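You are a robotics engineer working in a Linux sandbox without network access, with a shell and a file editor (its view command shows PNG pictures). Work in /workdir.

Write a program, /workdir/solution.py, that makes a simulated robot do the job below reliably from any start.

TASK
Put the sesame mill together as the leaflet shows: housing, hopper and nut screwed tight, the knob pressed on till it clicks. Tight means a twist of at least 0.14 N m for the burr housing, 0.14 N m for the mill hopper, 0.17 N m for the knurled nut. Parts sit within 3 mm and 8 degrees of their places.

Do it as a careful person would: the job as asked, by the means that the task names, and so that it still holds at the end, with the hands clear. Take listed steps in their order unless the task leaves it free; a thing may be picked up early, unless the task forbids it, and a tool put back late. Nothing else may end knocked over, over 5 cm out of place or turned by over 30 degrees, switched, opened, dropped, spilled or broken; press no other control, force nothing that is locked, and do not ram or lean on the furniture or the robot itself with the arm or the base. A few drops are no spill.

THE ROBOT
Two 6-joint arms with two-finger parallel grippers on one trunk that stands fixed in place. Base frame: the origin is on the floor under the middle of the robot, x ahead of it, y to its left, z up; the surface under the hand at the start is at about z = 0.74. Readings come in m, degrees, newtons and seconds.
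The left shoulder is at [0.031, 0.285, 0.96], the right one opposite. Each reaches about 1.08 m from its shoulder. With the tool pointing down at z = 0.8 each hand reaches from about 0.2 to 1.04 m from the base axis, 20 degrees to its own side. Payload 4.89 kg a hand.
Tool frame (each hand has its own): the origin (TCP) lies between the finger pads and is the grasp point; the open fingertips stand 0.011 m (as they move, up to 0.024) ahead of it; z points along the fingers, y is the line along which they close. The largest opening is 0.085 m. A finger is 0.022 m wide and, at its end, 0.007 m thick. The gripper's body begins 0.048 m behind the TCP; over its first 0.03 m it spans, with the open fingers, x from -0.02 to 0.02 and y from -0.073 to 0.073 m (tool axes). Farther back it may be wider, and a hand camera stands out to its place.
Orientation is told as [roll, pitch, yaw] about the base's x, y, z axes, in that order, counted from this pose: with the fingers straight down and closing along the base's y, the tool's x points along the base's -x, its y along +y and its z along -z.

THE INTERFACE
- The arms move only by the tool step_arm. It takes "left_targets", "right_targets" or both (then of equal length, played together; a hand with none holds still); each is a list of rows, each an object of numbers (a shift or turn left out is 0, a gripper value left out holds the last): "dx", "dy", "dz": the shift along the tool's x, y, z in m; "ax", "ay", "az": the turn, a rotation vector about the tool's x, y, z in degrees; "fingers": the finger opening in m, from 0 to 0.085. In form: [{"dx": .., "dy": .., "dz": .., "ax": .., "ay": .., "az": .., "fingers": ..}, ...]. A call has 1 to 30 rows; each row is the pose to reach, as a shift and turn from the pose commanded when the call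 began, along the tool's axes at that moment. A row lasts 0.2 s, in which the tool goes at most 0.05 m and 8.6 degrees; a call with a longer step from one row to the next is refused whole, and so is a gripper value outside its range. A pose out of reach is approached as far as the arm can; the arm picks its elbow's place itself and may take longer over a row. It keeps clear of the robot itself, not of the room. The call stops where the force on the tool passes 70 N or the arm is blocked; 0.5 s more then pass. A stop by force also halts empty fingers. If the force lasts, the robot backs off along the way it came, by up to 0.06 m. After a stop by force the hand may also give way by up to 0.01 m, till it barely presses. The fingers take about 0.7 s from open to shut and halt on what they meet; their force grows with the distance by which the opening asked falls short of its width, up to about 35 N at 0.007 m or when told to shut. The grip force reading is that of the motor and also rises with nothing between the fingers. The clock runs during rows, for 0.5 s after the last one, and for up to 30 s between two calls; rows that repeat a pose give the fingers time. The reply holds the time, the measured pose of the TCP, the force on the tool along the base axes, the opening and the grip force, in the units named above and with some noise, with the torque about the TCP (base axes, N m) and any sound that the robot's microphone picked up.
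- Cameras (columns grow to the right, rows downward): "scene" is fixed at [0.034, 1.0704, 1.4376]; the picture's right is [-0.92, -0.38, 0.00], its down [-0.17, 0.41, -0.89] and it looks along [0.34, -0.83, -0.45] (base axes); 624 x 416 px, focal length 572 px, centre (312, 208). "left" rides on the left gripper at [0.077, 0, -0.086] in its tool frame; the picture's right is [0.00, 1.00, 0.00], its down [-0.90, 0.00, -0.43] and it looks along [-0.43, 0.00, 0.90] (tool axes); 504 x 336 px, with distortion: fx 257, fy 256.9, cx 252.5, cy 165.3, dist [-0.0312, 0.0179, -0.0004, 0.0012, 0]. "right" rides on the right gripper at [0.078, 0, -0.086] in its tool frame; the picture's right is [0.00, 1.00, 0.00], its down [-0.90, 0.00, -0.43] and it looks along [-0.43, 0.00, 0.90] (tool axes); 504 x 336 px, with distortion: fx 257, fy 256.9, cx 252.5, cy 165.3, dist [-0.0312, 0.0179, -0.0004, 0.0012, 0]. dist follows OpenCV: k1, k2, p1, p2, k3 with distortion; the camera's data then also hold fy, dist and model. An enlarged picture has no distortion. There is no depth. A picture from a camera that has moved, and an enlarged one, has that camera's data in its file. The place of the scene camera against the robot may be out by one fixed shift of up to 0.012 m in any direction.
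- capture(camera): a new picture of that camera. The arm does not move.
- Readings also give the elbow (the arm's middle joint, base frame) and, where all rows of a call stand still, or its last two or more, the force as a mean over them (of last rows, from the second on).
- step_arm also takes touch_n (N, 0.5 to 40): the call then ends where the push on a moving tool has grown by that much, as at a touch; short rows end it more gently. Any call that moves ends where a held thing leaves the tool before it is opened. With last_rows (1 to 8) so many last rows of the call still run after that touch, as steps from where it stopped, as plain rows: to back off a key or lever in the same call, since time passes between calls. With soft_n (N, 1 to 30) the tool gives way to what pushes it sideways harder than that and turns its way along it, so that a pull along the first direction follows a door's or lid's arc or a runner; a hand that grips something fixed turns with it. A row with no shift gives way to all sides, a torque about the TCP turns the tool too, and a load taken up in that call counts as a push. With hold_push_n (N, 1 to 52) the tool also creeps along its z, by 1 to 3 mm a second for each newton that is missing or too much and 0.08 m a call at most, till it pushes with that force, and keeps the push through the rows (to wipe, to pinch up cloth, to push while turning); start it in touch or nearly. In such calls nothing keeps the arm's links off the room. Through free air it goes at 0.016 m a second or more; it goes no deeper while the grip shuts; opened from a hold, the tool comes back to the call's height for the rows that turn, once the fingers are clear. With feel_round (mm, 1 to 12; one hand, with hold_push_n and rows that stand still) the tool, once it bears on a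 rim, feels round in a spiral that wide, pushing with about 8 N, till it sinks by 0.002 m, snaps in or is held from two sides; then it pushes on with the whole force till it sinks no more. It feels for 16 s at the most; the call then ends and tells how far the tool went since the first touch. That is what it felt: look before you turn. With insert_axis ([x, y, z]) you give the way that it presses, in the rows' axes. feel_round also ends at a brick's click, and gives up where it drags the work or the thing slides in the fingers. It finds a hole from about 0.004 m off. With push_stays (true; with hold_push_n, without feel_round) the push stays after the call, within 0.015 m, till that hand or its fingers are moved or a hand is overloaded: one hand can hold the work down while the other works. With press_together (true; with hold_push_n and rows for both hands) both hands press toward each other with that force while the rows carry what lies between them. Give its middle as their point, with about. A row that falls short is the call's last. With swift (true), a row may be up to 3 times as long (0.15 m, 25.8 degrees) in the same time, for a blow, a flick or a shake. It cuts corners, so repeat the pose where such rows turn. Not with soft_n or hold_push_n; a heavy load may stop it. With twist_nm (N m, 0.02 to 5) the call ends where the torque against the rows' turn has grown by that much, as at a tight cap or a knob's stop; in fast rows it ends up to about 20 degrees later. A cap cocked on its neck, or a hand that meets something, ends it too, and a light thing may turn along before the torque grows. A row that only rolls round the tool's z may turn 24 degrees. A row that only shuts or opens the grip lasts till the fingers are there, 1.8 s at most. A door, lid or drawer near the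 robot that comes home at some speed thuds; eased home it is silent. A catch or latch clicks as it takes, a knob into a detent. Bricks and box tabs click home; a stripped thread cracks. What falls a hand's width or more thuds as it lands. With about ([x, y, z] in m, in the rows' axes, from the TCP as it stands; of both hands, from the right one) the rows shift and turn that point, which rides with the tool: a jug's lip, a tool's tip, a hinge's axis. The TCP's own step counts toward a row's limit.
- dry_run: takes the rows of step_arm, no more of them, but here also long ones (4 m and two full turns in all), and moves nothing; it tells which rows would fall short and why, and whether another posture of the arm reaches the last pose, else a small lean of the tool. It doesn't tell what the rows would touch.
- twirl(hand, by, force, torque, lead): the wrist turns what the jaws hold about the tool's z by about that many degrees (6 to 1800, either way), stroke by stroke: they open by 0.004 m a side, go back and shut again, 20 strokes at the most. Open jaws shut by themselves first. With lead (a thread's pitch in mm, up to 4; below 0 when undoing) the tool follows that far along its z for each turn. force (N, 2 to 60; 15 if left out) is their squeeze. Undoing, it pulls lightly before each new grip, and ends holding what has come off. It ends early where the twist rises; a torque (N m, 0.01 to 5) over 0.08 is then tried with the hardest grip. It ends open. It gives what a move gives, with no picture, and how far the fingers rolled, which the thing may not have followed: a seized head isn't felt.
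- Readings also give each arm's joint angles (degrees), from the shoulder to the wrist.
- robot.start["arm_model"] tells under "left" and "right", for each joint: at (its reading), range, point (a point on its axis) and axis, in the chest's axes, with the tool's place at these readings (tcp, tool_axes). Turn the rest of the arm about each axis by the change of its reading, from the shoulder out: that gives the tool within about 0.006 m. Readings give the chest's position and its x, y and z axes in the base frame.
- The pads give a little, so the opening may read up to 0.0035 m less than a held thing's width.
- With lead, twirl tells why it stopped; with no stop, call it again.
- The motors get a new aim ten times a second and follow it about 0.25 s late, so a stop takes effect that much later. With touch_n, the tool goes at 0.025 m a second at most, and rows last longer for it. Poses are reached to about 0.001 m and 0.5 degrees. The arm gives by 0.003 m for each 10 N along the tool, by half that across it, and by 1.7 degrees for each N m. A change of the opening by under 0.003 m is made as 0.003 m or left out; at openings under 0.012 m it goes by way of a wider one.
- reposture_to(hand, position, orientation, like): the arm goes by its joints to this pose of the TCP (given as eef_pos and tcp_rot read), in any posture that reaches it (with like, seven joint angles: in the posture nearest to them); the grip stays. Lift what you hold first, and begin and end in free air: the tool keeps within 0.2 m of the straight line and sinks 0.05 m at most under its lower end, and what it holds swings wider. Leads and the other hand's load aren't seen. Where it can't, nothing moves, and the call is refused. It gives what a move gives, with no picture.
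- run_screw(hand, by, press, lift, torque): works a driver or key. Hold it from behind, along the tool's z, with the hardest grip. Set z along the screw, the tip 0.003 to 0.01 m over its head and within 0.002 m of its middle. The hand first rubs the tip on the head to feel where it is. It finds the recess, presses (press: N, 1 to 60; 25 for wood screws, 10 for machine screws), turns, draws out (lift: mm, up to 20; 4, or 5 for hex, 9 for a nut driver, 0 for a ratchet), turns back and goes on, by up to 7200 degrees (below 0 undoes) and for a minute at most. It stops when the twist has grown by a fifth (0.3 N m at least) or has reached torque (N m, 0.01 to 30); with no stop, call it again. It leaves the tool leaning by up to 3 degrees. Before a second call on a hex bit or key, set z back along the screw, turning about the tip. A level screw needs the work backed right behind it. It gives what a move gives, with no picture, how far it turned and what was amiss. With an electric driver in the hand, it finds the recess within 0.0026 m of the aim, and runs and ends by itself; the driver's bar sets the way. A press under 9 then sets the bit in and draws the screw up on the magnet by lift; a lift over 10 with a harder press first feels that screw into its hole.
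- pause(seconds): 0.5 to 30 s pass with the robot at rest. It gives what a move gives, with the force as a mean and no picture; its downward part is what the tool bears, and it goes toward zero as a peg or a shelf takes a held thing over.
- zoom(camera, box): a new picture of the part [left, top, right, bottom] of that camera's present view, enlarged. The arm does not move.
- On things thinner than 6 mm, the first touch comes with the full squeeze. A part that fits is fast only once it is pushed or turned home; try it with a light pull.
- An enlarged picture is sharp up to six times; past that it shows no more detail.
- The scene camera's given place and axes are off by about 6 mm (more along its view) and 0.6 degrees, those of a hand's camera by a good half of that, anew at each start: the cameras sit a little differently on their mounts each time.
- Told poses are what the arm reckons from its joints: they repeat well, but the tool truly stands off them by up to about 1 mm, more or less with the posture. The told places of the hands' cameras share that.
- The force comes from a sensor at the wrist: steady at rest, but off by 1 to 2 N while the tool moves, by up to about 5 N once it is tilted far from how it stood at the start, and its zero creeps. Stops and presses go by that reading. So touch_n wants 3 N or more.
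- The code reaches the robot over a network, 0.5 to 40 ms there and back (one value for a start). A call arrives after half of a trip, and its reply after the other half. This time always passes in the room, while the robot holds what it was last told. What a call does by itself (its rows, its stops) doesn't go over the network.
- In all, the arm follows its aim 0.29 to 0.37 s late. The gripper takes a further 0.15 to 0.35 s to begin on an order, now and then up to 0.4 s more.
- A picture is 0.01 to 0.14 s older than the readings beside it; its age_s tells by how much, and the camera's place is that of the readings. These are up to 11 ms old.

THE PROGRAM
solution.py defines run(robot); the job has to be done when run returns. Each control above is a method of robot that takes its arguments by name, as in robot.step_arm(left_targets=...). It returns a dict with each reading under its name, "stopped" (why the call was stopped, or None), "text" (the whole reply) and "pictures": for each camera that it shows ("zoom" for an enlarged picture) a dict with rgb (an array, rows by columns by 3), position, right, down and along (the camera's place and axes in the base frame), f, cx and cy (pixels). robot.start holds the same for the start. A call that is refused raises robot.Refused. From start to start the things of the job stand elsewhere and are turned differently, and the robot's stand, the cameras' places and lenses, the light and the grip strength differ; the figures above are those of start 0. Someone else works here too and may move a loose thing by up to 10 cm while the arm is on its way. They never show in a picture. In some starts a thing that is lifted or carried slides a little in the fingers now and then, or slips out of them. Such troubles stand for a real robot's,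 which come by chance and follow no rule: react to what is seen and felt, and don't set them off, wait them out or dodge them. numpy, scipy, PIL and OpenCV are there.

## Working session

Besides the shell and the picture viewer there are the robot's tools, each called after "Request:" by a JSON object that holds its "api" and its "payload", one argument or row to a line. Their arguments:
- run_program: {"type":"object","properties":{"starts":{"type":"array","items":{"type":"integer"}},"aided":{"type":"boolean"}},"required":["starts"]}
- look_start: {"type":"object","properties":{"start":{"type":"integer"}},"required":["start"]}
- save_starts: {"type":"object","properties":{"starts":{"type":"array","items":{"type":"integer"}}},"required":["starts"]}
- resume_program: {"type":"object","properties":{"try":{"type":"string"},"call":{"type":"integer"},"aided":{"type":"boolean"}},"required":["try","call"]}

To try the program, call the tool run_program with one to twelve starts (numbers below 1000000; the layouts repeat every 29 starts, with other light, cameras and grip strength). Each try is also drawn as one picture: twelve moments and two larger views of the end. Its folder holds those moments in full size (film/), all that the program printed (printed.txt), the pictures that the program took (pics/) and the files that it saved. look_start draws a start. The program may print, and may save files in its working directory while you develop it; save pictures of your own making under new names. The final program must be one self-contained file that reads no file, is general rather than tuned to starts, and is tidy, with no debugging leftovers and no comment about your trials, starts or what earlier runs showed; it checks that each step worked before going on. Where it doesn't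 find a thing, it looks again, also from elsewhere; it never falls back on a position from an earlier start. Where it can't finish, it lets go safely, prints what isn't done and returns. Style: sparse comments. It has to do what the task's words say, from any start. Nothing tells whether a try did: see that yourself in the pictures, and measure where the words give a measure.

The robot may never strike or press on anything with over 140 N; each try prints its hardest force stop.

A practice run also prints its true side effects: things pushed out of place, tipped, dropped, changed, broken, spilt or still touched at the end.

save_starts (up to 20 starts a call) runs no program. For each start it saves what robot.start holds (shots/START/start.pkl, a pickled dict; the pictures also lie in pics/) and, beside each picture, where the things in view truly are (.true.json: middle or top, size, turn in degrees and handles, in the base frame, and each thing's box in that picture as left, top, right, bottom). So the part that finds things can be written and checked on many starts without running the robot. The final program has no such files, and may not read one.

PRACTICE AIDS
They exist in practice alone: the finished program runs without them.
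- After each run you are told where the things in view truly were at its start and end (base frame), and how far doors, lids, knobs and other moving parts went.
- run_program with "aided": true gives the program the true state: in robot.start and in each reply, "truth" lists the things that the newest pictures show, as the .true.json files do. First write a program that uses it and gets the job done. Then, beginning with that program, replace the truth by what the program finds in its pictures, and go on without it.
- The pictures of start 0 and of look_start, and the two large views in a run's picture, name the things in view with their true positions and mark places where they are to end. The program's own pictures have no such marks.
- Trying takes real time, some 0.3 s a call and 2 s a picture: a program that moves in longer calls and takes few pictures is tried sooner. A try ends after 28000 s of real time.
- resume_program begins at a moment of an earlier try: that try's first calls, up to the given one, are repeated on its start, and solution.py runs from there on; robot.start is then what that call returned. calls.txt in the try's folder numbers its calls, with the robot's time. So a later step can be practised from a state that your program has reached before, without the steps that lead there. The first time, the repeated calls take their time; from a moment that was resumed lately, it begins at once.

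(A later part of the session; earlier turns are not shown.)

View /tmp/m.png

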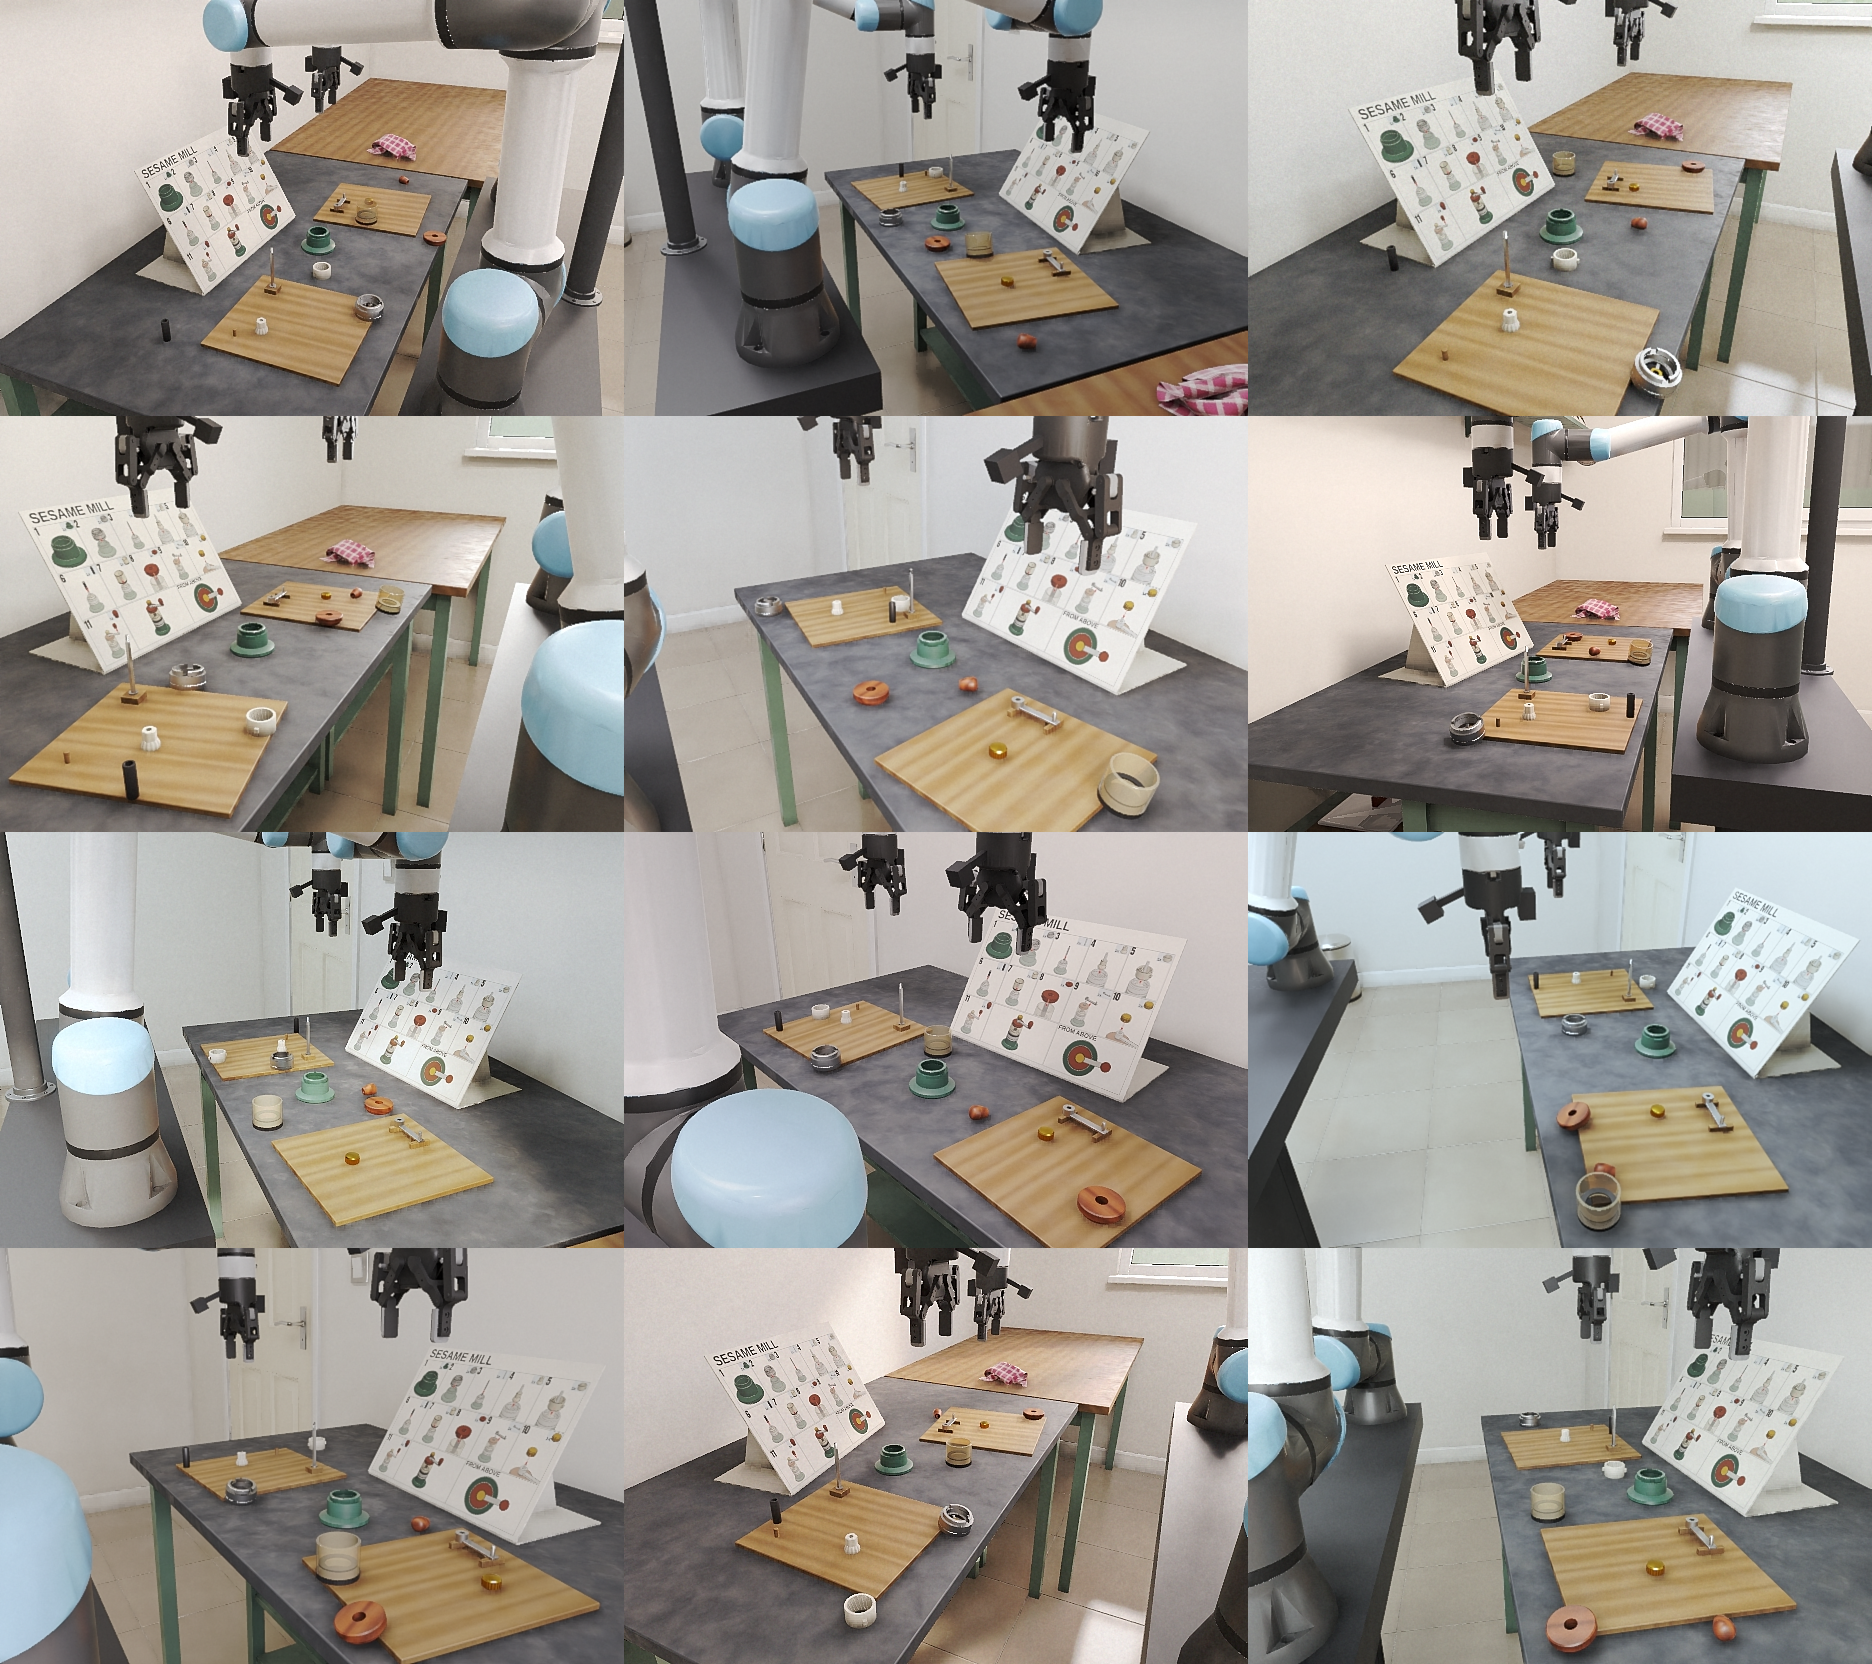

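```bash
cd /workdir; mkdir -p tools; cat > tools/truth.py <<'E'
import json,collections
def load(i):
    T={}
    for c in ['scene','left','right']:
        for t in json.load(open(f'/workdir/shots/{i}/pics/000_{c}.true.json'))['things']: T[t['name']]=t
    return T
E
python3 -c "
import sys; sys.path.insert(0,'tools')
from truth import *
import numpy as np
for n in ['cone burr','ring burr','spacer sleeve','hopper lid','mill crank','burr housing','mill hopper','knurled nut','crank knob']:
    print(n)
    for i in range(29):
        t=load(i)[n]; print('  ',i,*t['centre'],'yaw',t['yaw'],'tilt',t['tilt'],*t['foot_top_z'], end=' |' if i%2==0 else '\n')
    print()
"
```

```text
cone burr
   0 0.473 0.293 0.762 yaw 75.0 tilt 0 0.749 0.775 |   1 0.489 0.288 0.762 yaw -39.0 tilt 0 0.749 0.775
   2 0.599 0.35 0.762 yaw -104.0 tilt 0 0.749 0.775 |   3 0.556 0.286 0.762 yaw -158.0 tilt 0 0.749 0.775
   4 0.536 0.185 0.762 yaw 124.0 tilt 0 0.749 0.775 |   5 0.434 0.282 0.762 yaw 95.0 tilt 0 0.749 0.775
   6 0.484 0.21 0.762 yaw -25.0 tilt 0 0.749 0.775 |   7 0.555 0.289 0.762 yaw -12.0 tilt 0 0.749 0.775
   8 0.757 0.395 0.762 yaw 62.0 tilt 0 0.749 0.775 |   9 0.561 0.437 0.762 yaw 37.0 tilt 0 0.749 0.775
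   10 0.596 0.34 0.762 yaw -109.0 tilt 0 0.749 0.775 |   11 0.515 0.286 0.762 yaw -22.0 tilt 0 0.749 0.775
   12 0.433 0.231 0.762 yaw -36.0 tilt 0 0.749 0.775 |   13 0.606 0.346 0.762 yaw 75.0 tilt 0 0.749 0.775
   14 0.51 0.225 0.762 yaw -135.0 tilt 0 0.749 0.775 |   15 0.409 0.237 0.762 yaw 52.0 tilt 0 0.749 0.775
   16 0.514 0.394 0.762 yaw 65.0 tilt 0 0.749 0.775 |   17 0.451 0.278 0.762 yaw -82.0 tilt 0 0.749 0.775
   18 0.607 0.293 0.762 yaw -23.0 tilt 0 0.749 0.775 |   19 0.514 0.301 0.762 yaw -146.0 tilt 0 0.749 0.775
   20 0.609 0.197 0.762 yaw -26.0 tilt 0 0.749 0.775 |   21 0.403 0.277 0.762 yaw 69.0 tilt 0 0.749 0.775
   22 0.48 0.29 0.762 yaw 7.0 tilt 0 0.749 0.775 |   23 0.522 0.35 0.762 yaw -170.0 tilt 0 0.749 0.775
   24 0.419 0.273 0.762 yaw -82.0 tilt 0 0.749 0.775 |   25 0.528 0.246 0.762 yaw 170.0 tilt 0 0.749 0.775
   26 0.608 0.212 0.762 yaw 137.0 tilt 0 0.749 0.775 |   27 0.675 0.433 0.762 yaw -73.0 tilt 0 0.749 0.775
   28 0.502 0.348 0.762 yaw 164.0 tilt 0 0.749 0.775 |
ring burr
   0 0.444 0.05 0.752 yaw -112.0 tilt 0 0.74 0.764 |   1 0.626 0.377 0.761 yaw 49.0 tilt 0 0.749 0.773
   2 0.601 0.157 0.752 yaw 14.0 tilt 0 0.74 0.764 |   3 0.442 0.19 0.761 yaw -79.0 tilt 0 0.749 0.773
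   4 0.67 0.142 0.761 yaw -41.0 tilt 0 0.749 0.773 |   5 0.319 0.199 0.761 yaw 111.0 tilt 0 0.749 0.773
   6 0.312 0.187 0.761 yaw 21.0 tilt 0 0.749 0.773 |   7 0.527 0.354 0.761 yaw 65.0 tilt 0 0.749 0.773
   8 0.944 0.354 0.752 yaw -77.0 tilt 0 0.74 0.764 |   9 0.794 0.507 0.752 yaw 175.0 tilt 0 0.74 0.764
   10 0.505 0.449 0.752 yaw 139.0 tilt 0 0.74 0.764 |   11 0.572 0.061 0.752 yaw 158.0 tilt 0 0.74 0.764
   12 0.514 0.183 0.761 yaw 29.0 tilt 0 0.749 0.773 |   13 0.779 0.488 0.752 yaw -155.0 tilt 0 0.74 0.764
   14 0.715 0.361 0.752 yaw 114.0 tilt 0 0.74 0.764 |   15 0.285 0.138 0.757 yaw 82.0 tilt 17 0.738 0.777
   16 0.352 0.453 0.761 yaw 4.0 tilt 0 0.749 0.773 |   17 0.317 0.018 0.752 yaw -179.0 tilt 0 0.74 0.764
   18 0.748 0.255 0.752 yaw 77.0 tilt 0 0.74 0.764 |   19 0.412 0.194 0.759 yaw -62.0 tilt 27 0.735 0.784
   20 0.589 0.313 0.761 yaw 131.0 tilt 0 0.749 0.773 |   21 0.328 0.014 0.752 yaw -174.0 tilt 0 0.74 0.764
   22 0.492 0.149 0.757 yaw 15.0 tilt 19 0.738 0.777 |   23 0.44 0.502 0.761 yaw -78.0 tilt 0 0.749 0.773
   24 0.46 0.446 0.752 yaw -130.0 tilt 0 0.74 0.764 |   25 0.502 0.009 0.752 yaw 25.0 tilt 0 0.74 0.764
   26 0.475 -0.027 0.752 yaw 84.0 tilt 0 0.74 0.764 |   27 0.509 0.528 0.761 yaw -21.0 tilt 0 0.749 0.773
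   28 0.419 0.12 0.752 yaw 88.0 tilt 0 0.74 0.764 |
spacer sleeve
   0 0.635 0.377 0.762 yaw -31.0 tilt 0 0.74 0.785 |   1 0.527 0.416 0.771 yaw -42.0 tilt 0 0.749 0.794
   2 0.869 0.288 0.762 yaw 46.0 tilt 0 0.74 0.785 |   3 0.509 0.376 0.771 yaw 177.0 tilt 0 0.749 0.794
   4 0.619 0.078 0.771 yaw 145.0 tilt 0 0.749 0.794 |   5 0.255 0.23 0.771 yaw 70.0 tilt 0 0.749 0.794
   6 0.578 0.368 0.762 yaw -18.0 tilt 0 0.74 0.785 |   7 0.415 0.344 0.771 yaw 70.0 tilt 0 0.749 0.794
   8 0.645 0.372 0.771 yaw 3.0 tilt 0 0.749 0.794 |   9 0.446 0.473 0.771 yaw -81.0 tilt 0 0.749 0.794
   10 0.761 0.33 0.771 yaw 4.0 tilt 0 0.749 0.794 |   11 0.64 0.314 0.771 yaw 151.0 tilt 0 0.749 0.794
   12 0.561 0.34 0.747 yaw 178.0 tilt 90 0.737 0.758 |   13 0.534 0.255 0.771 yaw 18.0 tilt 0 0.749 0.794
   14 0.712 0.248 0.762 yaw -61.0 tilt 0 0.74 0.785 |   15 0.408 0.349 0.771 yaw -68.0 tilt 0 0.749 0.794
   16 0.578 0.522 0.747 yaw 174.0 tilt 90 0.737 0.758 |   17 0.296 0.279 0.747 yaw 89.0 tilt 90 0.737 0.758
   18 0.501 0.447 0.762 yaw -14.0 tilt 0 0.74 0.785 |   19 0.572 0.284 0.771 yaw 123.0 tilt 0 0.749 0.794
   20 0.645 0.36 0.771 yaw -25.0 tilt 0 0.749 0.794 |   21 0.326 0.341 0.771 yaw -143.0 tilt 0 0.749 0.794
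   22 0.539 0.47 0.762 yaw 68.0 tilt 0 0.74 0.785 |   23 0.57 0.597 0.762 yaw -91.0 tilt 0 0.74 0.785
   24 0.507 0.112 0.771 yaw 103.0 tilt 0 0.749 0.794 |   25 0.491 0.319 0.771 yaw -40.0 tilt 0 0.749 0.794
   26 0.524 0.006 0.762 yaw 141.0 tilt 0 0.74 0.785 |   27 0.753 0.142 0.762 yaw -144.0 tilt 0 0.74 0.785
   28 0.453 0.372 0.771 yaw -19.0 tilt 0 0.749 0.794 |
hopper lid
   0 0.24 -0.208 0.748 yaw -160.0 tilt 0 0.74 0.757 |   1 0.436 -0.094 0.748 yaw -85.0 tilt 0 0.74 0.757
   2 0.486 -0.383 0.757 yaw -143.0 tilt 0 0.749 0.766 |   3 0.514 -0.248 0.757 yaw -148.0 tilt 0 0.749 0.766
   4 0.46 -0.182 0.748 yaw -151.0 tilt 0 0.74 0.757 |   5 0.501 -0.367 0.757 yaw -101.0 tilt 0 0.749 0.766
   6 0.566 -0.191 0.748 yaw -72.0 tilt 0 0.74 0.757 |   7 0.454 -0.451 0.757 yaw -98.0 tilt 0 0.749 0.766
   8 0.635 -0.195 0.757 yaw 57.0 tilt 21 0.734 0.779 |   9 0.413 -0.236 0.755 yaw 24.0 tilt 17 0.735 0.774
   10 0.509 -0.395 0.757 yaw 102.0 tilt 0 0.749 0.766 |   11 0.381 -0.42 0.755 yaw -15.0 tilt 17 0.735 0.775
   12 0.28 -0.411 0.757 yaw 112.0 tilt 0 0.749 0.766 |   13 0.55 -0.017 0.748 yaw 102.0 tilt 0 0.74 0.757
   14 0.558 -0.153 0.754 yaw 63.0 tilt 15 0.736 0.773 |   15 0.483 -0.468 0.756 yaw -173.0 tilt 19 0.737 0.774
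   16 0.318 -0.031 0.748 yaw 131.0 tilt 0 0.74 0.757 |   17 0.34 -0.265 0.757 yaw 168.0 tilt 0 0.749 0.766
   18 0.498 -0.432 0.757 yaw 4.0 tilt 0 0.749 0.766 |   19 0.388 -0.242 0.757 yaw -104.0 tilt 0 0.749 0.766
   20 0.458 -0.495 0.755 yaw 0.0 tilt 16 0.738 0.772 |   21 0.272 -0.411 0.754 yaw 13.0 tilt 15 0.738 0.771
   22 0.503 -0.401 0.757 yaw 22.0 tilt 0 0.749 0.766 |   23 0.587 -0.391 0.753 yaw -178.0 tilt 13 0.738 0.769
   24 0.558 -0.172 0.753 yaw -162.0 tilt 12 0.737 0.769 |   25 0.416 -0.511 0.756 yaw -65.0 tilt 20 0.735 0.777
   26 0.591 -0.604 0.748 yaw -24.0 tilt 0 0.74 0.757 |   27 0.583 -0.29 0.757 yaw 82.0 tilt 0 0.749 0.766
   28 0.487 -0.153 0.757 yaw -164.0 tilt 0 0.749 0.766 |
mill crank
   0 0.523 -0.287 0.768 yaw -87.0 tilt 0 0.759 0.777 |   1 0.61 -0.296 0.768 yaw -98.0 tilt 0 0.759 0.777
   2 0.639 -0.205 0.768 yaw -80.0 tilt 0 0.759 0.777 |   3 0.673 -0.32 0.768 yaw -88.0 tilt 0 0.759 0.777
   4 0.639 -0.375 0.768 yaw -75.0 tilt 0 0.759 0.777 |   5 0.508 -0.268 0.768 yaw -90.0 tilt 0 0.759 0.777
   6 0.554 -0.332 0.768 yaw -86.0 tilt 0 0.759 0.777 |   7 0.597 -0.329 0.768 yaw -94.0 tilt 0 0.759 0.777
   8 0.867 -0.228 0.768 yaw -94.0 tilt 0 0.759 0.777 |   9 0.662 -0.162 0.768 yaw -96.0 tilt 0 0.759 0.777
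   10 0.682 -0.215 0.768 yaw -83.0 tilt 0 0.759 0.777 |   11 0.614 -0.252 0.768 yaw -90.0 tilt 0 0.759 0.777
   12 0.493 -0.35 0.768 yaw -90.0 tilt 0 0.759 0.777 |   13 0.697 -0.203 0.768 yaw -100.0 tilt 0 0.759 0.777
   14 0.615 -0.254 0.768 yaw -86.0 tilt 0 0.759 0.777 |   15 0.525 -0.294 0.768 yaw -90.0 tilt 0 0.759 0.777
   16 0.562 -0.21 0.768 yaw -87.0 tilt 0 0.759 0.777 |   17 0.568 -0.313 0.768 yaw -92.0 tilt 0 0.759 0.777
   18 0.664 -0.311 0.768 yaw -94.0 tilt 0 0.759 0.777 |   19 0.547 -0.225 0.768 yaw -97.0 tilt 0 0.759 0.777
   20 0.663 -0.297 0.768 yaw -85.0 tilt 0 0.759 0.777 |   21 0.505 -0.302 0.768 yaw -85.0 tilt 0 0.759 0.777
   22 0.627 -0.283 0.768 yaw -89.0 tilt 0 0.759 0.777 |   23 0.62 -0.205 0.768 yaw -93.0 tilt 0 0.759 0.777
   24 0.569 -0.285 0.768 yaw -88.0 tilt 0 0.759 0.777 |   25 0.658 -0.377 0.768 yaw -92.0 tilt 0 0.759 0.777
   26 0.664 -0.352 0.768 yaw -90.0 tilt 0 0.759 0.777 |   27 0.711 -0.125 0.768 yaw -86.0 tilt 0 0.759 0.777
   28 0.603 -0.226 0.768 yaw -99.0 tilt 0 0.759 0.777 |
burr housing
   0 0.298 0.157 0.764 yaw -174.0 tilt 0 0.749 0.779 |   1 0.386 0.091 0.755 yaw 168.0 tilt 0 0.74 0.77
   2 0.387 0.36 0.758 yaw -56.0 tilt 12 0.735 0.781 |   3 0.619 0.112 0.76 yaw -65.0 tilt 11 0.739 0.781
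   4 0.41 0.284 0.755 yaw 91.0 tilt 0 0.74 0.77 |   5 0.511 0.385 0.762 yaw -159.0 tilt 16 0.737 0.787
   6 0.449 0.095 0.764 yaw 20.0 tilt 0 0.749 0.779 |   7 0.408 0.132 0.764 yaw 146.0 tilt 2 0.747 0.78
   8 0.701 0.139 0.755 yaw -12.0 tilt 0 0.74 0.77 |   9 0.472 0.234 0.761 yaw -72.0 tilt 12 0.738 0.783
   10 0.477 0.201 0.761 yaw -20.0 tilt 12 0.738 0.783 |   11 0.453 0.471 0.755 yaw 150.0 tilt 0 0.74 0.77
   12 0.289 0.251 0.762 yaw -48.0 tilt 15 0.737 0.787 |   13 0.47 0.449 0.764 yaw -46.0 tilt 0 0.749 0.779
   14 0.452 0.078 0.762 yaw 85.0 tilt 16 0.739 0.785 |   15 0.703 0.297 0.755 yaw 166.0 tilt 0 0.74 0.77
   16 0.316 0.152 0.755 yaw 171.0 tilt 0 0.74 0.77 |   17 0.606 0.226 0.762 yaw -21.0 tilt 15 0.738 0.785
   18 0.462 0.237 0.764 yaw 163.0 tilt 0 0.749 0.779 |   19 0.336 0.278 0.762 yaw 21.0 tilt 16 0.738 0.787
   20 0.5 0.122 0.763 yaw 135.0 tilt 18 0.736 0.79 |   21 0.63 0.246 0.755 yaw 73.0 tilt 0 0.74 0.77
   22 0.666 0.309 0.762 yaw 136.0 tilt 16 0.737 0.788 |   23 0.643 0.192 0.755 yaw -156.0 tilt 0 0.74 0.77
   24 0.58 0.081 0.76 yaw -121.0 tilt 11 0.738 0.782 |   25 0.521 -0.098 0.755 yaw 155.0 tilt 0 0.74 0.77
   26 0.609 0.404 0.755 yaw -60.0 tilt 0 0.74 0.77 |   27 0.591 0.271 0.764 yaw 165.0 tilt 0 0.749 0.779
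   28 0.448 0.206 0.76 yaw 60.0 tilt 11 0.738 0.782 |
mill hopper
   0 0.43 -0.237 0.774 yaw -8.0 tilt 0 0.749 0.799 |   1 0.498 -0.179 0.772 yaw 28.0 tilt 17 0.736 0.808
   2 0.789 -0.252 0.765 yaw 94.0 tilt 0 0.74 0.79 |   3 0.42 -0.388 0.77 yaw -21.0 tilt 11 0.738 0.801
   4 0.623 -0.57 0.771 yaw 99.0 tilt 13 0.739 0.802 |   5 0.282 -0.175 0.77 yaw 131.0 tilt 12 0.74 0.801
   6 0.336 -0.175 0.765 yaw 60.0 tilt 0 0.74 0.79 |   7 0.62 0.042 0.765 yaw -101.0 tilt 0 0.74 0.79
   8 0.628 -0.396 0.77 yaw 101.0 tilt 10 0.738 0.802 |   9 0.459 -0.117 0.774 yaw 138.0 tilt 0 0.749 0.799
   10 0.583 -0.051 0.765 yaw -118.0 tilt 0 0.74 0.79 |   11 0.407 -0.099 0.765 yaw 89.0 tilt 0 0.74 0.79
   12 0.599 -0.4 0.765 yaw 27.0 tilt 0 0.74 0.79 |   13 0.668 -0.334 0.774 yaw -14.0 tilt 0 0.749 0.799
   14 0.45 -0.451 0.771 yaw -176.0 tilt 13 0.74 0.801 |   15 0.282 -0.247 0.771 yaw -130.0 tilt 14 0.737 0.806
   16 0.575 0.018 0.765 yaw -166.0 tilt 0 0.74 0.79 |   17 0.565 -0.476 0.774 yaw 91.0 tilt 0 0.749 0.799
   18 0.68 -0.442 0.774 yaw 82.0 tilt 0 0.749 0.799 |   19 0.414 -0.03 0.765 yaw 22.0 tilt 0 0.74 0.79
   20 0.639 -0.133 0.765 yaw -31.0 tilt 0 0.74 0.79 |   21 0.283 -0.308 0.774 yaw 168.0 tilt 0 0.749 0.799
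   22 0.481 -0.038 0.765 yaw -19.0 tilt 0 0.74 0.79 |   23 0.383 0.193 0.765 yaw 159.0 tilt 0 0.74 0.79
   24 0.331 -0.428 0.772 yaw 174.0 tilt 15 0.739 0.804 |   25 0.46 -0.209 0.765 yaw 159.0 tilt 0 0.74 0.79
   26 0.654 -0.207 0.765 yaw 162.0 tilt 0 0.74 0.79 |   27 0.515 0.179 0.765 yaw -138.0 tilt 0 0.74 0.79
   28 0.656 -0.313 0.771 yaw 96.0 tilt 13 0.738 0.803 |
knurled nut
   0 0.455 -0.339 0.757 yaw -131.0 tilt 0 0.749 0.765 |   1 0.487 -0.324 0.757 yaw -40.0 tilt 0 0.749 0.765
   2 0.585 -0.195 0.757 yaw -102.0 tilt 0 0.749 0.765 |   3 0.577 -0.391 0.757 yaw 48.0 tilt 0 0.749 0.765
   4 0.541 -0.422 0.757 yaw -167.0 tilt 0 0.749 0.765 |   5 0.379 -0.332 0.757 yaw -118.0 tilt 0 0.749 0.765
   6 0.423 -0.378 0.757 yaw 3.0 tilt 0 0.749 0.765 |   7 0.53 -0.306 0.757 yaw -88.0 tilt 0 0.749 0.765
   8 0.777 -0.206 0.757 yaw 56.0 tilt 0 0.749 0.765 |   9 0.608 -0.242 0.757 yaw 61.0 tilt 0 0.749 0.765
   10 0.602 -0.258 0.757 yaw 27.0 tilt 0 0.749 0.765 |   11 0.517 -0.32 0.757 yaw -17.0 tilt 0 0.749 0.765
   12 0.442 -0.373 0.757 yaw -45.0 tilt 0 0.749 0.765 |   13 0.659 -0.184 0.757 yaw -118.0 tilt 0 0.749 0.765
   14 0.561 -0.321 0.757 yaw -120.0 tilt 0 0.749 0.765 |   15 0.378 -0.336 0.757 yaw -71.0 tilt 0 0.749 0.765
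   16 0.421 -0.293 0.757 yaw -21.0 tilt 0 0.749 0.765 |   17 0.442 -0.301 0.757 yaw -9.0 tilt 0 0.749 0.765
   18 0.571 -0.325 0.757 yaw -170.0 tilt 0 0.749 0.765 |   19 0.467 -0.296 0.757 yaw -51.0 tilt 0 0.749 0.765
   20 0.516 -0.302 0.757 yaw 169.0 tilt 0 0.749 0.765 |   21 0.412 -0.348 0.757 yaw -26.0 tilt 0 0.749 0.765
   22 0.514 -0.291 0.757 yaw 38.0 tilt 0 0.749 0.765 |   23 0.551 -0.204 0.757 yaw -66.0 tilt 0 0.749 0.765
   24 0.466 -0.381 0.757 yaw -11.0 tilt 0 0.749 0.765 |   25 0.538 -0.437 0.757 yaw -27.0 tilt 0 0.749 0.765
   26 0.565 -0.342 0.757 yaw 77.0 tilt 0 0.749 0.765 |   27 0.632 -0.186 0.757 yaw 83.0 tilt 0 0.749 0.765
   28 0.558 -0.199 0.757 yaw 32.0 tilt 0 0.749 0.765 |
crank knob
   0 0.405 -0.538 0.752 yaw 90.0 tilt 83 0.735 0.769 |   1 0.419 -0.509 0.752 yaw -100.0 tilt 83 0.735 0.769
   2 0.523 -0.031 0.752 yaw -53.0 tilt 83 0.736 0.767 |   3 0.514 -0.427 0.761 yaw 128.0 tilt 83 0.745 0.776
   4 0.611 -0.237 0.752 yaw -166.0 tilt 83 0.736 0.767 |   5 0.404 -0.2 0.761 yaw -175.0 tilt 83 0.745 0.776
   6 0.582 -0.113 0.752 yaw -126.0 tilt 83 0.736 0.767 |   7 0.501 -0.191 0.752 yaw -75.0 tilt 81 0.735 0.768
   8 0.651 -0.334 0.761 yaw -63.0 tilt 83 0.745 0.776 |   9 0.668 -0.037 0.752 yaw 107.0 tilt 83 0.735 0.769
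   10 0.756 -0.294 0.752 yaw 170.0 tilt 83 0.736 0.767 |   11 0.551 -0.447 0.752 yaw 127.0 tilt 81 0.735 0.768
   12 0.402 -0.469 0.761 yaw 17.0 tilt 83 0.745 0.776 |   13 0.462 -0.138 0.755 yaw 169.0 tilt 56 0.735 0.775
   14 0.495 -0.525 0.752 yaw -130.0 tilt 83 0.734 0.77 |   15 0.393 -0.148 0.752 yaw -33.0 tilt 83 0.736 0.767
   16 0.517 -0.374 0.761 yaw -115.0 tilt 83 0.745 0.776 |   17 0.472 -0.173 0.752 yaw -7.0 tilt 83 0.738 0.765
   18 0.676 -0.206 0.752 yaw -54.0 tilt 83 0.736 0.767 |   19 0.336 -0.159 0.761 yaw -146.0 tilt 83 0.745 0.776
   20 0.572 -0.546 0.752 yaw -143.0 tilt 83 0.735 0.769 |   21 0.444 -0.23 0.761 yaw -133.0 tilt 83 0.745 0.776
   22 0.431 -0.406 0.761 yaw 93.0 tilt 83 0.745 0.776 |   23 0.464 -0.079 0.752 yaw 83.0 tilt 83 0.733 0.77
   24 0.411 -0.5 0.752 yaw -118.0 tilt 81 0.735 0.768 |   25 0.454 -0.438 0.761 yaw 95.0 tilt 81 0.744 0.777
   26 0.465 -0.207 0.752 yaw -70.0 tilt 83 0.733 0.77 |   27 0.718 0.022 0.752 yaw -128.0 tilt 83 0.736 0.767
   28 0.567 -0.356 0.761 yaw -49.0 tilt 83 0.745 0.777 |
```

```bash
cd /workdir; python3 -c "
import sys,pickle; sys.path.insert(0,'tools')
from truth import *
import numpy as np
for i in range(29):
    T=load(i); d=pickle.load(open(f'shots/{i}/start.pkl','rb'))
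    print(i,*[ (T[n]['centre'][:2],T[n]['yaw']) if n in T else None for n in ['burr board','crank board','mill leaflet']], d['left_eef_pos'],d['left_tcp_rot'][2],d['right_eef_pos'],d['right_tcp_rot'][2], d['pictures']['scene']['position'], d['pictures']['left']['f'])
"
```

```text
0 ([0.424, 0.24], -90.0) ([0.435, -0.33], -87.0) ([0.729, 0.008], -94.0) [0.5309, 0.1811, 1.091] 0.0 [0.5644, -0.2742, 1.0442] 0.1 [0.034  1.0704 1.4376] 257.0
1 ([0.518, 0.309], -86.0) ([0.516, -0.322], -98.0) ([0.812, -0.05], -94.0) [0.519, 0.212, 0.9884] 0.0 [0.6091, -0.2975, 1.016] 0.0 [-0.0076 -1.1892  1.2807] 257.0
2 ([0.555, 0.355], -89.0) ([0.557, -0.258], -80.0) ([0.884, 0.039], -94.0) [0.612, 0.3057, 1.0875] 0.0 [0.6298, -0.2473, 1.0377] 0.0 [0.2983 0.8398 1.1891] 257.0
3 ([0.556, 0.255], -79.0) ([0.584, -0.361], -88.0) ([0.859, -0.083], -94.0) [0.618, 0.1402, 1.04] 0.0 [0.5317, -0.337, 1.0829] 0.0 [0.1244 0.7586 1.1514] 257.0
4 ([0.583, 0.17], -94.0) ([0.562, -0.435], -75.0) None [0.5539, 0.0859, 1.0542] 0.0 [0.5748, -0.4729, 1.0353] 0.0 [ 0.144  -0.9571  1.2082] 257.0
5 ([0.384, 0.249], -90.0) ([0.418, -0.306], -90.0) ([0.729, -0.099], -100.0) [0.5203, 0.2087, 1.0812] 0.0 [0.5274, -0.1901, 1.0386] 0.0 [0.1343 1.2441 1.1221] 257.0
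6 ([0.435, 0.203], -89.0) ([0.467, -0.377], -86.0) ([0.777, -0.02], -80.0) [0.6234, 0.2531, 1.0478] 0.0 [0.5809, -0.269, 1.025] 0.0 [ 0.0645 -1.1466  1.2374] 257.0
7 ([0.534, 0.249], -87.0) ([0.505, -0.361], -94.0) ([0.809, -0.107], -87.0) [0.6498, 0.2636, 1.005] 0.0 [0.527, -0.1907, 1.0345] 0.1 [-0.0501 -0.704   1.216 ] 257.0
8 ([0.774, 0.34], -90.0) ([0.774, -0.259], -94.0) None [0.6799, 0.2661, 1.0312] 0.0 [0.5256, -0.1941, 1.013] 0.1 [ 0.5033 -0.8603  1.2793] 257.0
9 ([0.577, 0.384], -88.0) ([0.568, -0.19], -96.0) ([0.863, 0.05], -93.0) [0.5507, 0.4088, 0.9907] 0.2 [0.5404, -0.1491, 1.0638] 0.0 [ 0.0939 -0.6916  1.09  ] 257.0
10 ([0.637, 0.282], -92.0) ([0.597, -0.264], -83.0) None [0.526, 0.1931, 1.0705] 0.0 [0.599, -0.2533, 0.9943] -0.1 [0.2135 0.8346 1.1924] 257.0
11 ([0.513, 0.265], -87.0) ([0.524, -0.29], -90.0) ([0.811, 0.046], -85.0) [0.5404, 0.1487, 1.0131] 0.0 [0.5777, -0.3242, 1.0532] 0.1 [ 0.2744 -0.9026  1.1339] 257.0
12 ([0.438, 0.189], -91.0) ([0.403, -0.387], -90.0) ([0.717, -0.105], -92.0) [0.5509, 0.1047, 1.0041] 0.0 [0.5748, -0.3415, 1.0349] 0.2 [ 0.0599 -0.8409  1.2444] 257.0
13 ([0.589, 0.366], -90.0) ([0.602, -0.225], -100.0) ([0.891, 0.045], -89.0) [0.6501, 0.2875, 1.0451] 0.0 [0.5859, -0.2261, 1.0032] 0.0 [-0.0284  0.7442  1.1431] 257.0
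14 ([0.514, 0.207], -100.0) ([0.527, -0.298], -86.0) ([0.834, -0.085], -93.0) [0.5452, 0.1276, 1.0412] -0.1 [0.5953, -0.4753, 1.0095] 0.0 [ 0.1989 -0.957   1.2464] 257.0
15 ([0.416, 0.274], -79.0) ([0.435, -0.332], -90.0) ([0.74, -0.069], -79.0) [0.6109, 0.2142, 1.0016] 0.0 [0.623, -0.2311, 1.0151] 0.0 [-0.0152 -1.2624  1.2468] 257.0
16 ([0.463, 0.38], -95.0) ([0.474, -0.253], -87.0) ([0.75, -0.006], -85.0) [0.5687, 0.3679, 1.0465] 0.0 [0.5989, -0.2433, 1.026] 0.0 [ 0.0223 -0.6908  1.2945] 257.0
17 ([0.455, 0.225], -95.0) ([0.476, -0.348], -92.0) ([0.767, -0.039], -87.0) [0.5294, 0.1842, 1.0823] 0.0 [0.5025, -0.3607, 1.0221] 0.0 [ 0.2553 -0.9695  1.0683] 257.0
18 ([0.556, 0.246], -94.0) ([0.571, -0.343], -94.0) ([0.855, -0.01], -91.0) [0.6359, 0.1521, 1.0312] 0.0 [0.5233, -0.3079, 1.0188] 0.0 [ 0.0219 -1.1245  1.2717] 257.0
19 ([0.483, 0.332], -89.0) ([0.453, -0.252], -97.0) ([0.762, 0.031], -88.0) [0.6516, 0.2583, 1.0927] 0.0 [0.611, -0.1472, 1.0715] 0.0 [0.1905 0.7746 1.0691] 257.0
20 ([0.566, 0.248], -100.0) ([0.577, -0.343], -85.0) None [0.5328, 0.1757, 1.0618] 0.2 [0.6315, -0.3976, 1.0343] 0.0 [ 0.0138 -1.1851  1.3098] 257.0
21 ([0.398, 0.236], -92.0) ([0.419, -0.348], -85.0) ([0.723, -0.098], -97.0) [0.5461, 0.1266, 1.0099] 0.0 [0.5586, -0.2784, 1.0306] 0.0 [0.1021 0.7319 1.2298] 257.0
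22 ([0.518, 0.295], -83.0) ([0.538, -0.323], -89.0) ([0.815, 0.04], -89.0) [0.5279, 0.187, 0.9932] 0.0 [0.6346, -0.2754, 1.0922] 0.1 [0.0232 1.1757 1.2273] 257.0
23 ([0.524, 0.395], -93.0) ([0.528, -0.238], -93.0) ([0.838, 0.139], -83.0) [0.5316, 0.3689, 1.0888] 0.0 [0.6319, -0.1248, 1.0406] 0.0 [ 0.2227 -0.8273  1.2455] 257.0
24 ([0.468, 0.236], -91.0) ([0.48, -0.326], -88.0) ([0.782, -0.002], -87.0) [0.5578, 0.0574, 1.0849] 0.0 [0.5599, -0.4113, 1.0095] 0.0 [ 0.1114 -0.8715  1.2663] 257.0
25 ([0.578, 0.205], -84.0) ([0.566, -0.412], -92.0) ([0.883, -0.136], -92.0) [0.5481, 0.1193, 1.0454] 0.1 [0.5572, -0.3147, 0.9944] 0.1 [ 0.1329 -0.8534  1.2786] 257.0
26 ([0.565, 0.18], -92.0) ([0.574, -0.39], -90.0) ([0.869, -0.099], -102.0) [0.5568, 0.0636, 1.064] 0.0 [0.5741, -0.3639, 1.0379] 0.0 [0.145  1.1554 1.1945] 257.0
27 ([0.613, 0.386], -99.0) ([0.624, -0.169], -86.0) None [0.5347, 0.2949, 1.0548] 0.0 [0.537, -0.1611, 1.0411] 0.0 [0.2798 0.9579 1.122 ] 257.0
28 ([0.525, 0.355], -93.0) ([0.508, -0.25], -99.0) ([0.826, 0.014], -90.0) [0.645, 0.3252, 1.0224] 0.0 [0.5717, -0.2415, 1.0947] 0.0 [-0.0182 -0.599   1.2633] 257.0
```

```bash
cd /workdir; cat > tools/base.py <<'E'
import numpy as np, cv2, json, pickle
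from scipy.spatial.transform import Rotation as Rot
R0 = np.diag([-1.0, 1.0, -1.0])
def rot_of(rpy): return Rot.from_euler('xyz', rpy, degrees=True).as_matrix() @ R0
def rpy_of(R): return Rot.from_matrix(R @ R0).as_euler('xyz', degrees=True)
class Bot:
    def __init__(s, robot):
        s.r = robot; s.last = robot.start
    def pose(s, h): return np.array(s.last[h+'_eef_pos']), rot_of(s.last[h+'_tcp_rot'])
    def call(s, name, **kw):
        o = getattr(s.r, name)(**kw)
        if 'left_eef_pos' in o: s.last = o
        return o
    def rows(s, h, p, R, fingers=None, step=0.045, turn=8.0):
        p0, Ra = s.pose(h)
        d = Ra.T @ (np.array(p) - p0); rv = Rot.from_matrix(Ra.T @ R).as_rotvec(degrees=True)
        n = max(1, int(np.ceil(max(np.linalg.norm(d)/step, np.linalg.norm(rv)/turn))))
        out = []
        for i in range(1, n+1):
            r = dict(zip(['dx','dy','dz','ax','ay','az'], map(float, np.r_[d, rv]*i/n)))
            if fingers is not None: r['fingers'] = fingers
            out.append(r)
        return out
    def go(s, h, p, R, fingers=None, step=0.045, turn=8.0, **kw):
        while True:
            rows = s.rows(h, p, R, fingers, step, turn)
            o = s.call('step_arm', **{h+'_targets': rows[:30]}, **kw)
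            if len(rows) <= 30 or o['stopped']: return o
def proj(c, P):
    d = np.asarray(P, float) - c['position']
    z = d @ c['along']
    return np.stack([c['cx'] + c['f']*(d@c['right'])/z, c['cy'] + c['f']*(d@c['down'])/z], -1)
E
cat tools/base.py > solution.py; cat >> solution.py <<'E'
def run(robot):
    b = Bot(robot)
    T = {t['name']: t for t in robot.start['truth']} if isinstance(robot.start['truth'], list) else robot.start['truth']
    print(robot.start['truth'])
    print([m for m in dir(robot) if not m.startswith('_')])
    o = b.go('right', [0.5, -0.4, 1.05], rot_of([0,0,0]))
    print(o['text'], o['pictures'].keys())
    o = b.go('left', [0.48, 0.02, 1.0], rot_of([0,-35,0]))
    print(o['text'], o['pictures'].keys())
    o = b.call('capture', camera='left')
    print(o['text'], o.keys())
    c = o['pictures']['left']
    for (x,y) in [(100,20),(200,20),(300,20),(100,100),(200,100),(300,100)]:
        o = b.call('zoom', camera='left', box=[x,y,x+126,y+84])
    print(o['text'], {k:(v.shape if k=='rgb' else v) for k,v in o['pictures']['zoom'].items()})
    for bx in [[130,120,220,200],[200,120,300,200],[140,180,230,250],[210,170,300,240],[170,220,280,300]]:
        o = b.call('zoom', camera='scene', box=bx)
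E
```

```text
(no output)
```

Request:
{"api": "run_program", "payload": {
  "starts": [0],
  "aided": true
}}

```text
start 0: the program ran to its end; ended at 3 s after 14 calls; force stops 0; side effects: none; picture: runs/003_start0/film.png
truly, at the start (base frame, m): mill cup middle [0.501, -0.068, 0.763], turned 67.0 degrees; mill shaft middle [0.514, 0.16, 0.803], turned -90.0 degrees; cone burr middle [0.473, 0.293, 0.762], turned 75.0 degrees; ring burr middle [0.444, 0.05, 0.752], turned -112.0 degrees; spacer sleeve middle [0.635, 0.377, 0.762], turned -31.0 degrees; hopper lid middle [0.24, -0.208, 0.748], turned -160.0 degrees; mill crank middle [0.523, -0.287, 0.768], turned -87.0 degrees; burr housing middle [0.298, 0.157, 0.764], turned -174.0 degrees; mill hopper middle [0.43, -0.237, 0.774], turned -8.0 degrees; knurled nut middle [0.455, -0.339, 0.757], turned -131.0 degrees; crank knob middle [0.405, -0.538, 0.752], turned 90.0 degrees; crank board middle [0.435, -0.33, 0.749], turned -87.0 degrees; burr board middle [0.424, 0.24, 0.752], turned -90.0 degrees; mill leaflet middle [0.729, 0.008, 0.873], turned -94.0 degrees
truly, at the end (base frame, m): mill cup middle [0.501, -0.068, 0.763], turned 67.0 degrees; mill shaft middle [0.514, 0.16, 0.803], turned -90.0 degrees; cone burr middle [0.473, 0.293, 0.762], turned 75.0 degrees; ring burr middle [0.444, 0.05, 0.752], turned -112.0 degrees; spacer sleeve middle [0.635, 0.377, 0.762], turned -31.0 degrees; hopper lid middle [0.24, -0.208, 0.748], turned -160.0 degrees; mill crank middle [0.523, -0.287, 0.768], turned -87.0 degrees; burr housing middle [0.298, 0.157, 0.764], turned -174.0 degrees; mill hopper middle [0.43, -0.237, 0.774], turned -8.0 degrees; knurled nut middle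 [0.455, -0.339, 0.757], turned -131.0 degrees; crank knob middle [0.405, -0.538, 0.752], turned 90.0 degrees; mill leaflet middle [0.729, 0.008, 0.873], turned -94.0 degrees; crank board middle [0.435, -0.33, 0.749], turned -87.0 degrees; burr board middle [0.424, 0.24, 0.752], turned -90.0 degrees
}, {'name': 'crank knob', 'centre': [0.405, -0.538, 0.752], 'size': [0.024, 0.024, 0.03], 'yaw': 90.0, 'tilt': 83, 'foot_top_z': [0.735, 0.769]}, {'name': 'crank board', 'centre': [0.435, -0.33, 0.749], 'size': [0.26, 0.28, 0.019], 'yaw': -87.0, 'tilt': 0, 'foot_top_z': [0.74, 0.759]}, {'name': 'burr board', 'centre': [0.424, 0.24, 0.752], 'size': [0.26, 0.28, 0.025], 'yaw': -90.0, 'tilt': 0, 'foot_top_z': [0.74, 0.765]}, {'name': 'mill leaflet', 'centre': [0.729, 0.008, 0.873], 'size': [0.42, 0.193, 0.265], 'yaw': -94.0, 'tilt': 0, 'foot_top_z': [0.74, 1.005]}]
['Refused', 'start']
t: 1.5
left_eef_pos: [0.5309, 0.181, 1.091]
left_tcp_rot: [0.0, -0.1, 0.0]
left_wrist_force: [0.3, -0.1, 0.0]
left_torque: [-0.01, 0.04, -0.01]
left_gripper_width: 0.0851
left_finger_force: 0.1
left_joint angles: [12.2, 3.0, 0.0, 94.6, 97.6, 90.0, 12.2]
left_elbow: [0.08, 0.4092, 1.3841]
right_eef_pos: [0.5, -0.3998, 1.05]
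right_tcp_rot: [0.1, -0.2, 0.1]
right_wrist_force: [0.2, -0.3, -0.2]
right_torque: [0.01, 0.03, 0.01]
right_gripper_width: 0.0851
right_finger_force: 0.1
right_joint angles: [-15.2, -8.5, 0.0, 111.6, 103.2, 89.8, -15.3]
right_elbow: [0.0011, -0.3969, 1.38]
right joints allow a turn about the tool's z of: [190.0, -160.0]
chest position: [-0.0, 0.0, 0.96]
chest axes: [[1.0, -0.0001, 0.0], [0.0001, 1.0, 0.0], [0.0, 0.0, 1.0]] dict_keys([])
t: 3.2
left_eef_pos: [0.4798, 0.0207, 1.0004]
left_tcp_rot: [0.0, -34.8, 0.2]
left_wrist_force: [0.0, -0.1, 1.0]
left_torque: [-0.04, -0.01, 0.07]
left_gripper_width: 0.0851
left_finger_force: 0.1
left_joint angles: [38.9, 8.6, 0.0, 117.1, 154.1, 111.1, 33.7]
left_elbow: [0.1049, 0.3751, 1.38]
right_eef_pos: [0.5002, -0.3995, 1.0499]
right_tcp_rot: [0.0, -0.1, 0.1]
right_wrist_force: [0.1, -0.2, 0.3]
right_torque: [0.0, 0.01, 0.0]
right_gripper_width: 0.0851
right_finger_force: 0.1
right_joint angles: [-15.0, -8.4, 0.0, 111.5, 103.2, 90.0, -15.1]
right_elbow: [0.0019, -0.397, 1.3801]
left joints allow a turn about the tool's z of: [200.0, -140.0]
chest position: [-0.0, 0.0, 0.96]
chest axes: [[1.0, 0.0, 0.0], [0.0, 1.0, 0.0], [0.0, 0.0, 1.0]] dict_keys([])
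taken dict_keys(['stopped', 'text', 'taken', 'truth', 'pictures'])
3.91 times; it has an f, cx and cy of its own {'position': array([0.3675, 0.0211, 1.0262]), 'right': array([-0.001 ,  1.    , -0.0011]), 'down': array([0.4956, 0.0014, 0.8685]), 'along': array([ 8.685e-01,  4.000e-04, -4.956e-01]), 'f': 1005.5, 'cx': -183.4, 'cy': 257.7, 'age_s': 0.082, 'rgb': (332, 504, 3)}
```

```bash
cd /workdir; ls runs/003_start0 runs/003_start0/pics; cat runs/003_start0/calls.txt; python3 -c "
from PIL import Image
import glob
fs=sorted(glob.glob('runs/003_start0/pics/*.png'))[3:]
print(fs)
W=Image.new('RGB',(504*3,336*3))
for i,f in enumerate(fs[1:7]+fs[:1]): W.paste(Image.open(f),((i%3)*504,(i//3)*336))
W.save('/tmp/m.png')
"
```

```text
runs/003_start0:
calls.txt
film
film.png
pics
printed.txt
solution.py

runs/003_start0/pics:
000_left.json
000_left.png
000_right.json
000_right.png
000_scene.json
000_scene.png
003_left.json
003_left.png
004_zoom.json
004_zoom.png
005_zoom.json
005_zoom.png
006_zoom.json
006_zoom.png
007_zoom.json
007_zoom.png
008_zoom.json
008_zoom.png
009_zoom.json
009_zoom.png
010_zoom.json
010_zoom.png
011_zoom.json
011_zoom.png
012_zoom.json
012_zoom.png
013_zoom.json
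013_zoom.png
014_zoom.json
014_zoom.png
1 1.5 s step_arm
2 3.2 s step_arm
3 3.2 s capture
4 3.2 s zoom
5 3.3 s zoom
6 3.3 s zoom
7 3.3 s zoom
8 3.3 s zoom
9 3.3 s zoom
10 3.3 s zoom
11 3.4 s zoom
12 3.4 s zoom
13 3.4 s zoom
14 3.4 s zoom
['runs/003_start0/pics/003_left.png', 'runs/003_start0/pics/004_zoom.png', 'runs/003_start0/pics/005_zoom.png', 'runs/003_start0/pics/006_zoom.png', 'runs/003_start0/pics/007_zoom.png', 'runs/003_start0/pics/008_zoom.png', 'runs/003_start0/pics/009_zoom.png', 'runs/003_start0/pics/010_zoom.png', 'runs/003_start0/pics/011_zoom.png', 'runs/003_start0/pics/012_zoom.png', 'runs/003_start0/pics/013_zoom.png', 'runs/003_start0/pics/014_zoom.png']
```

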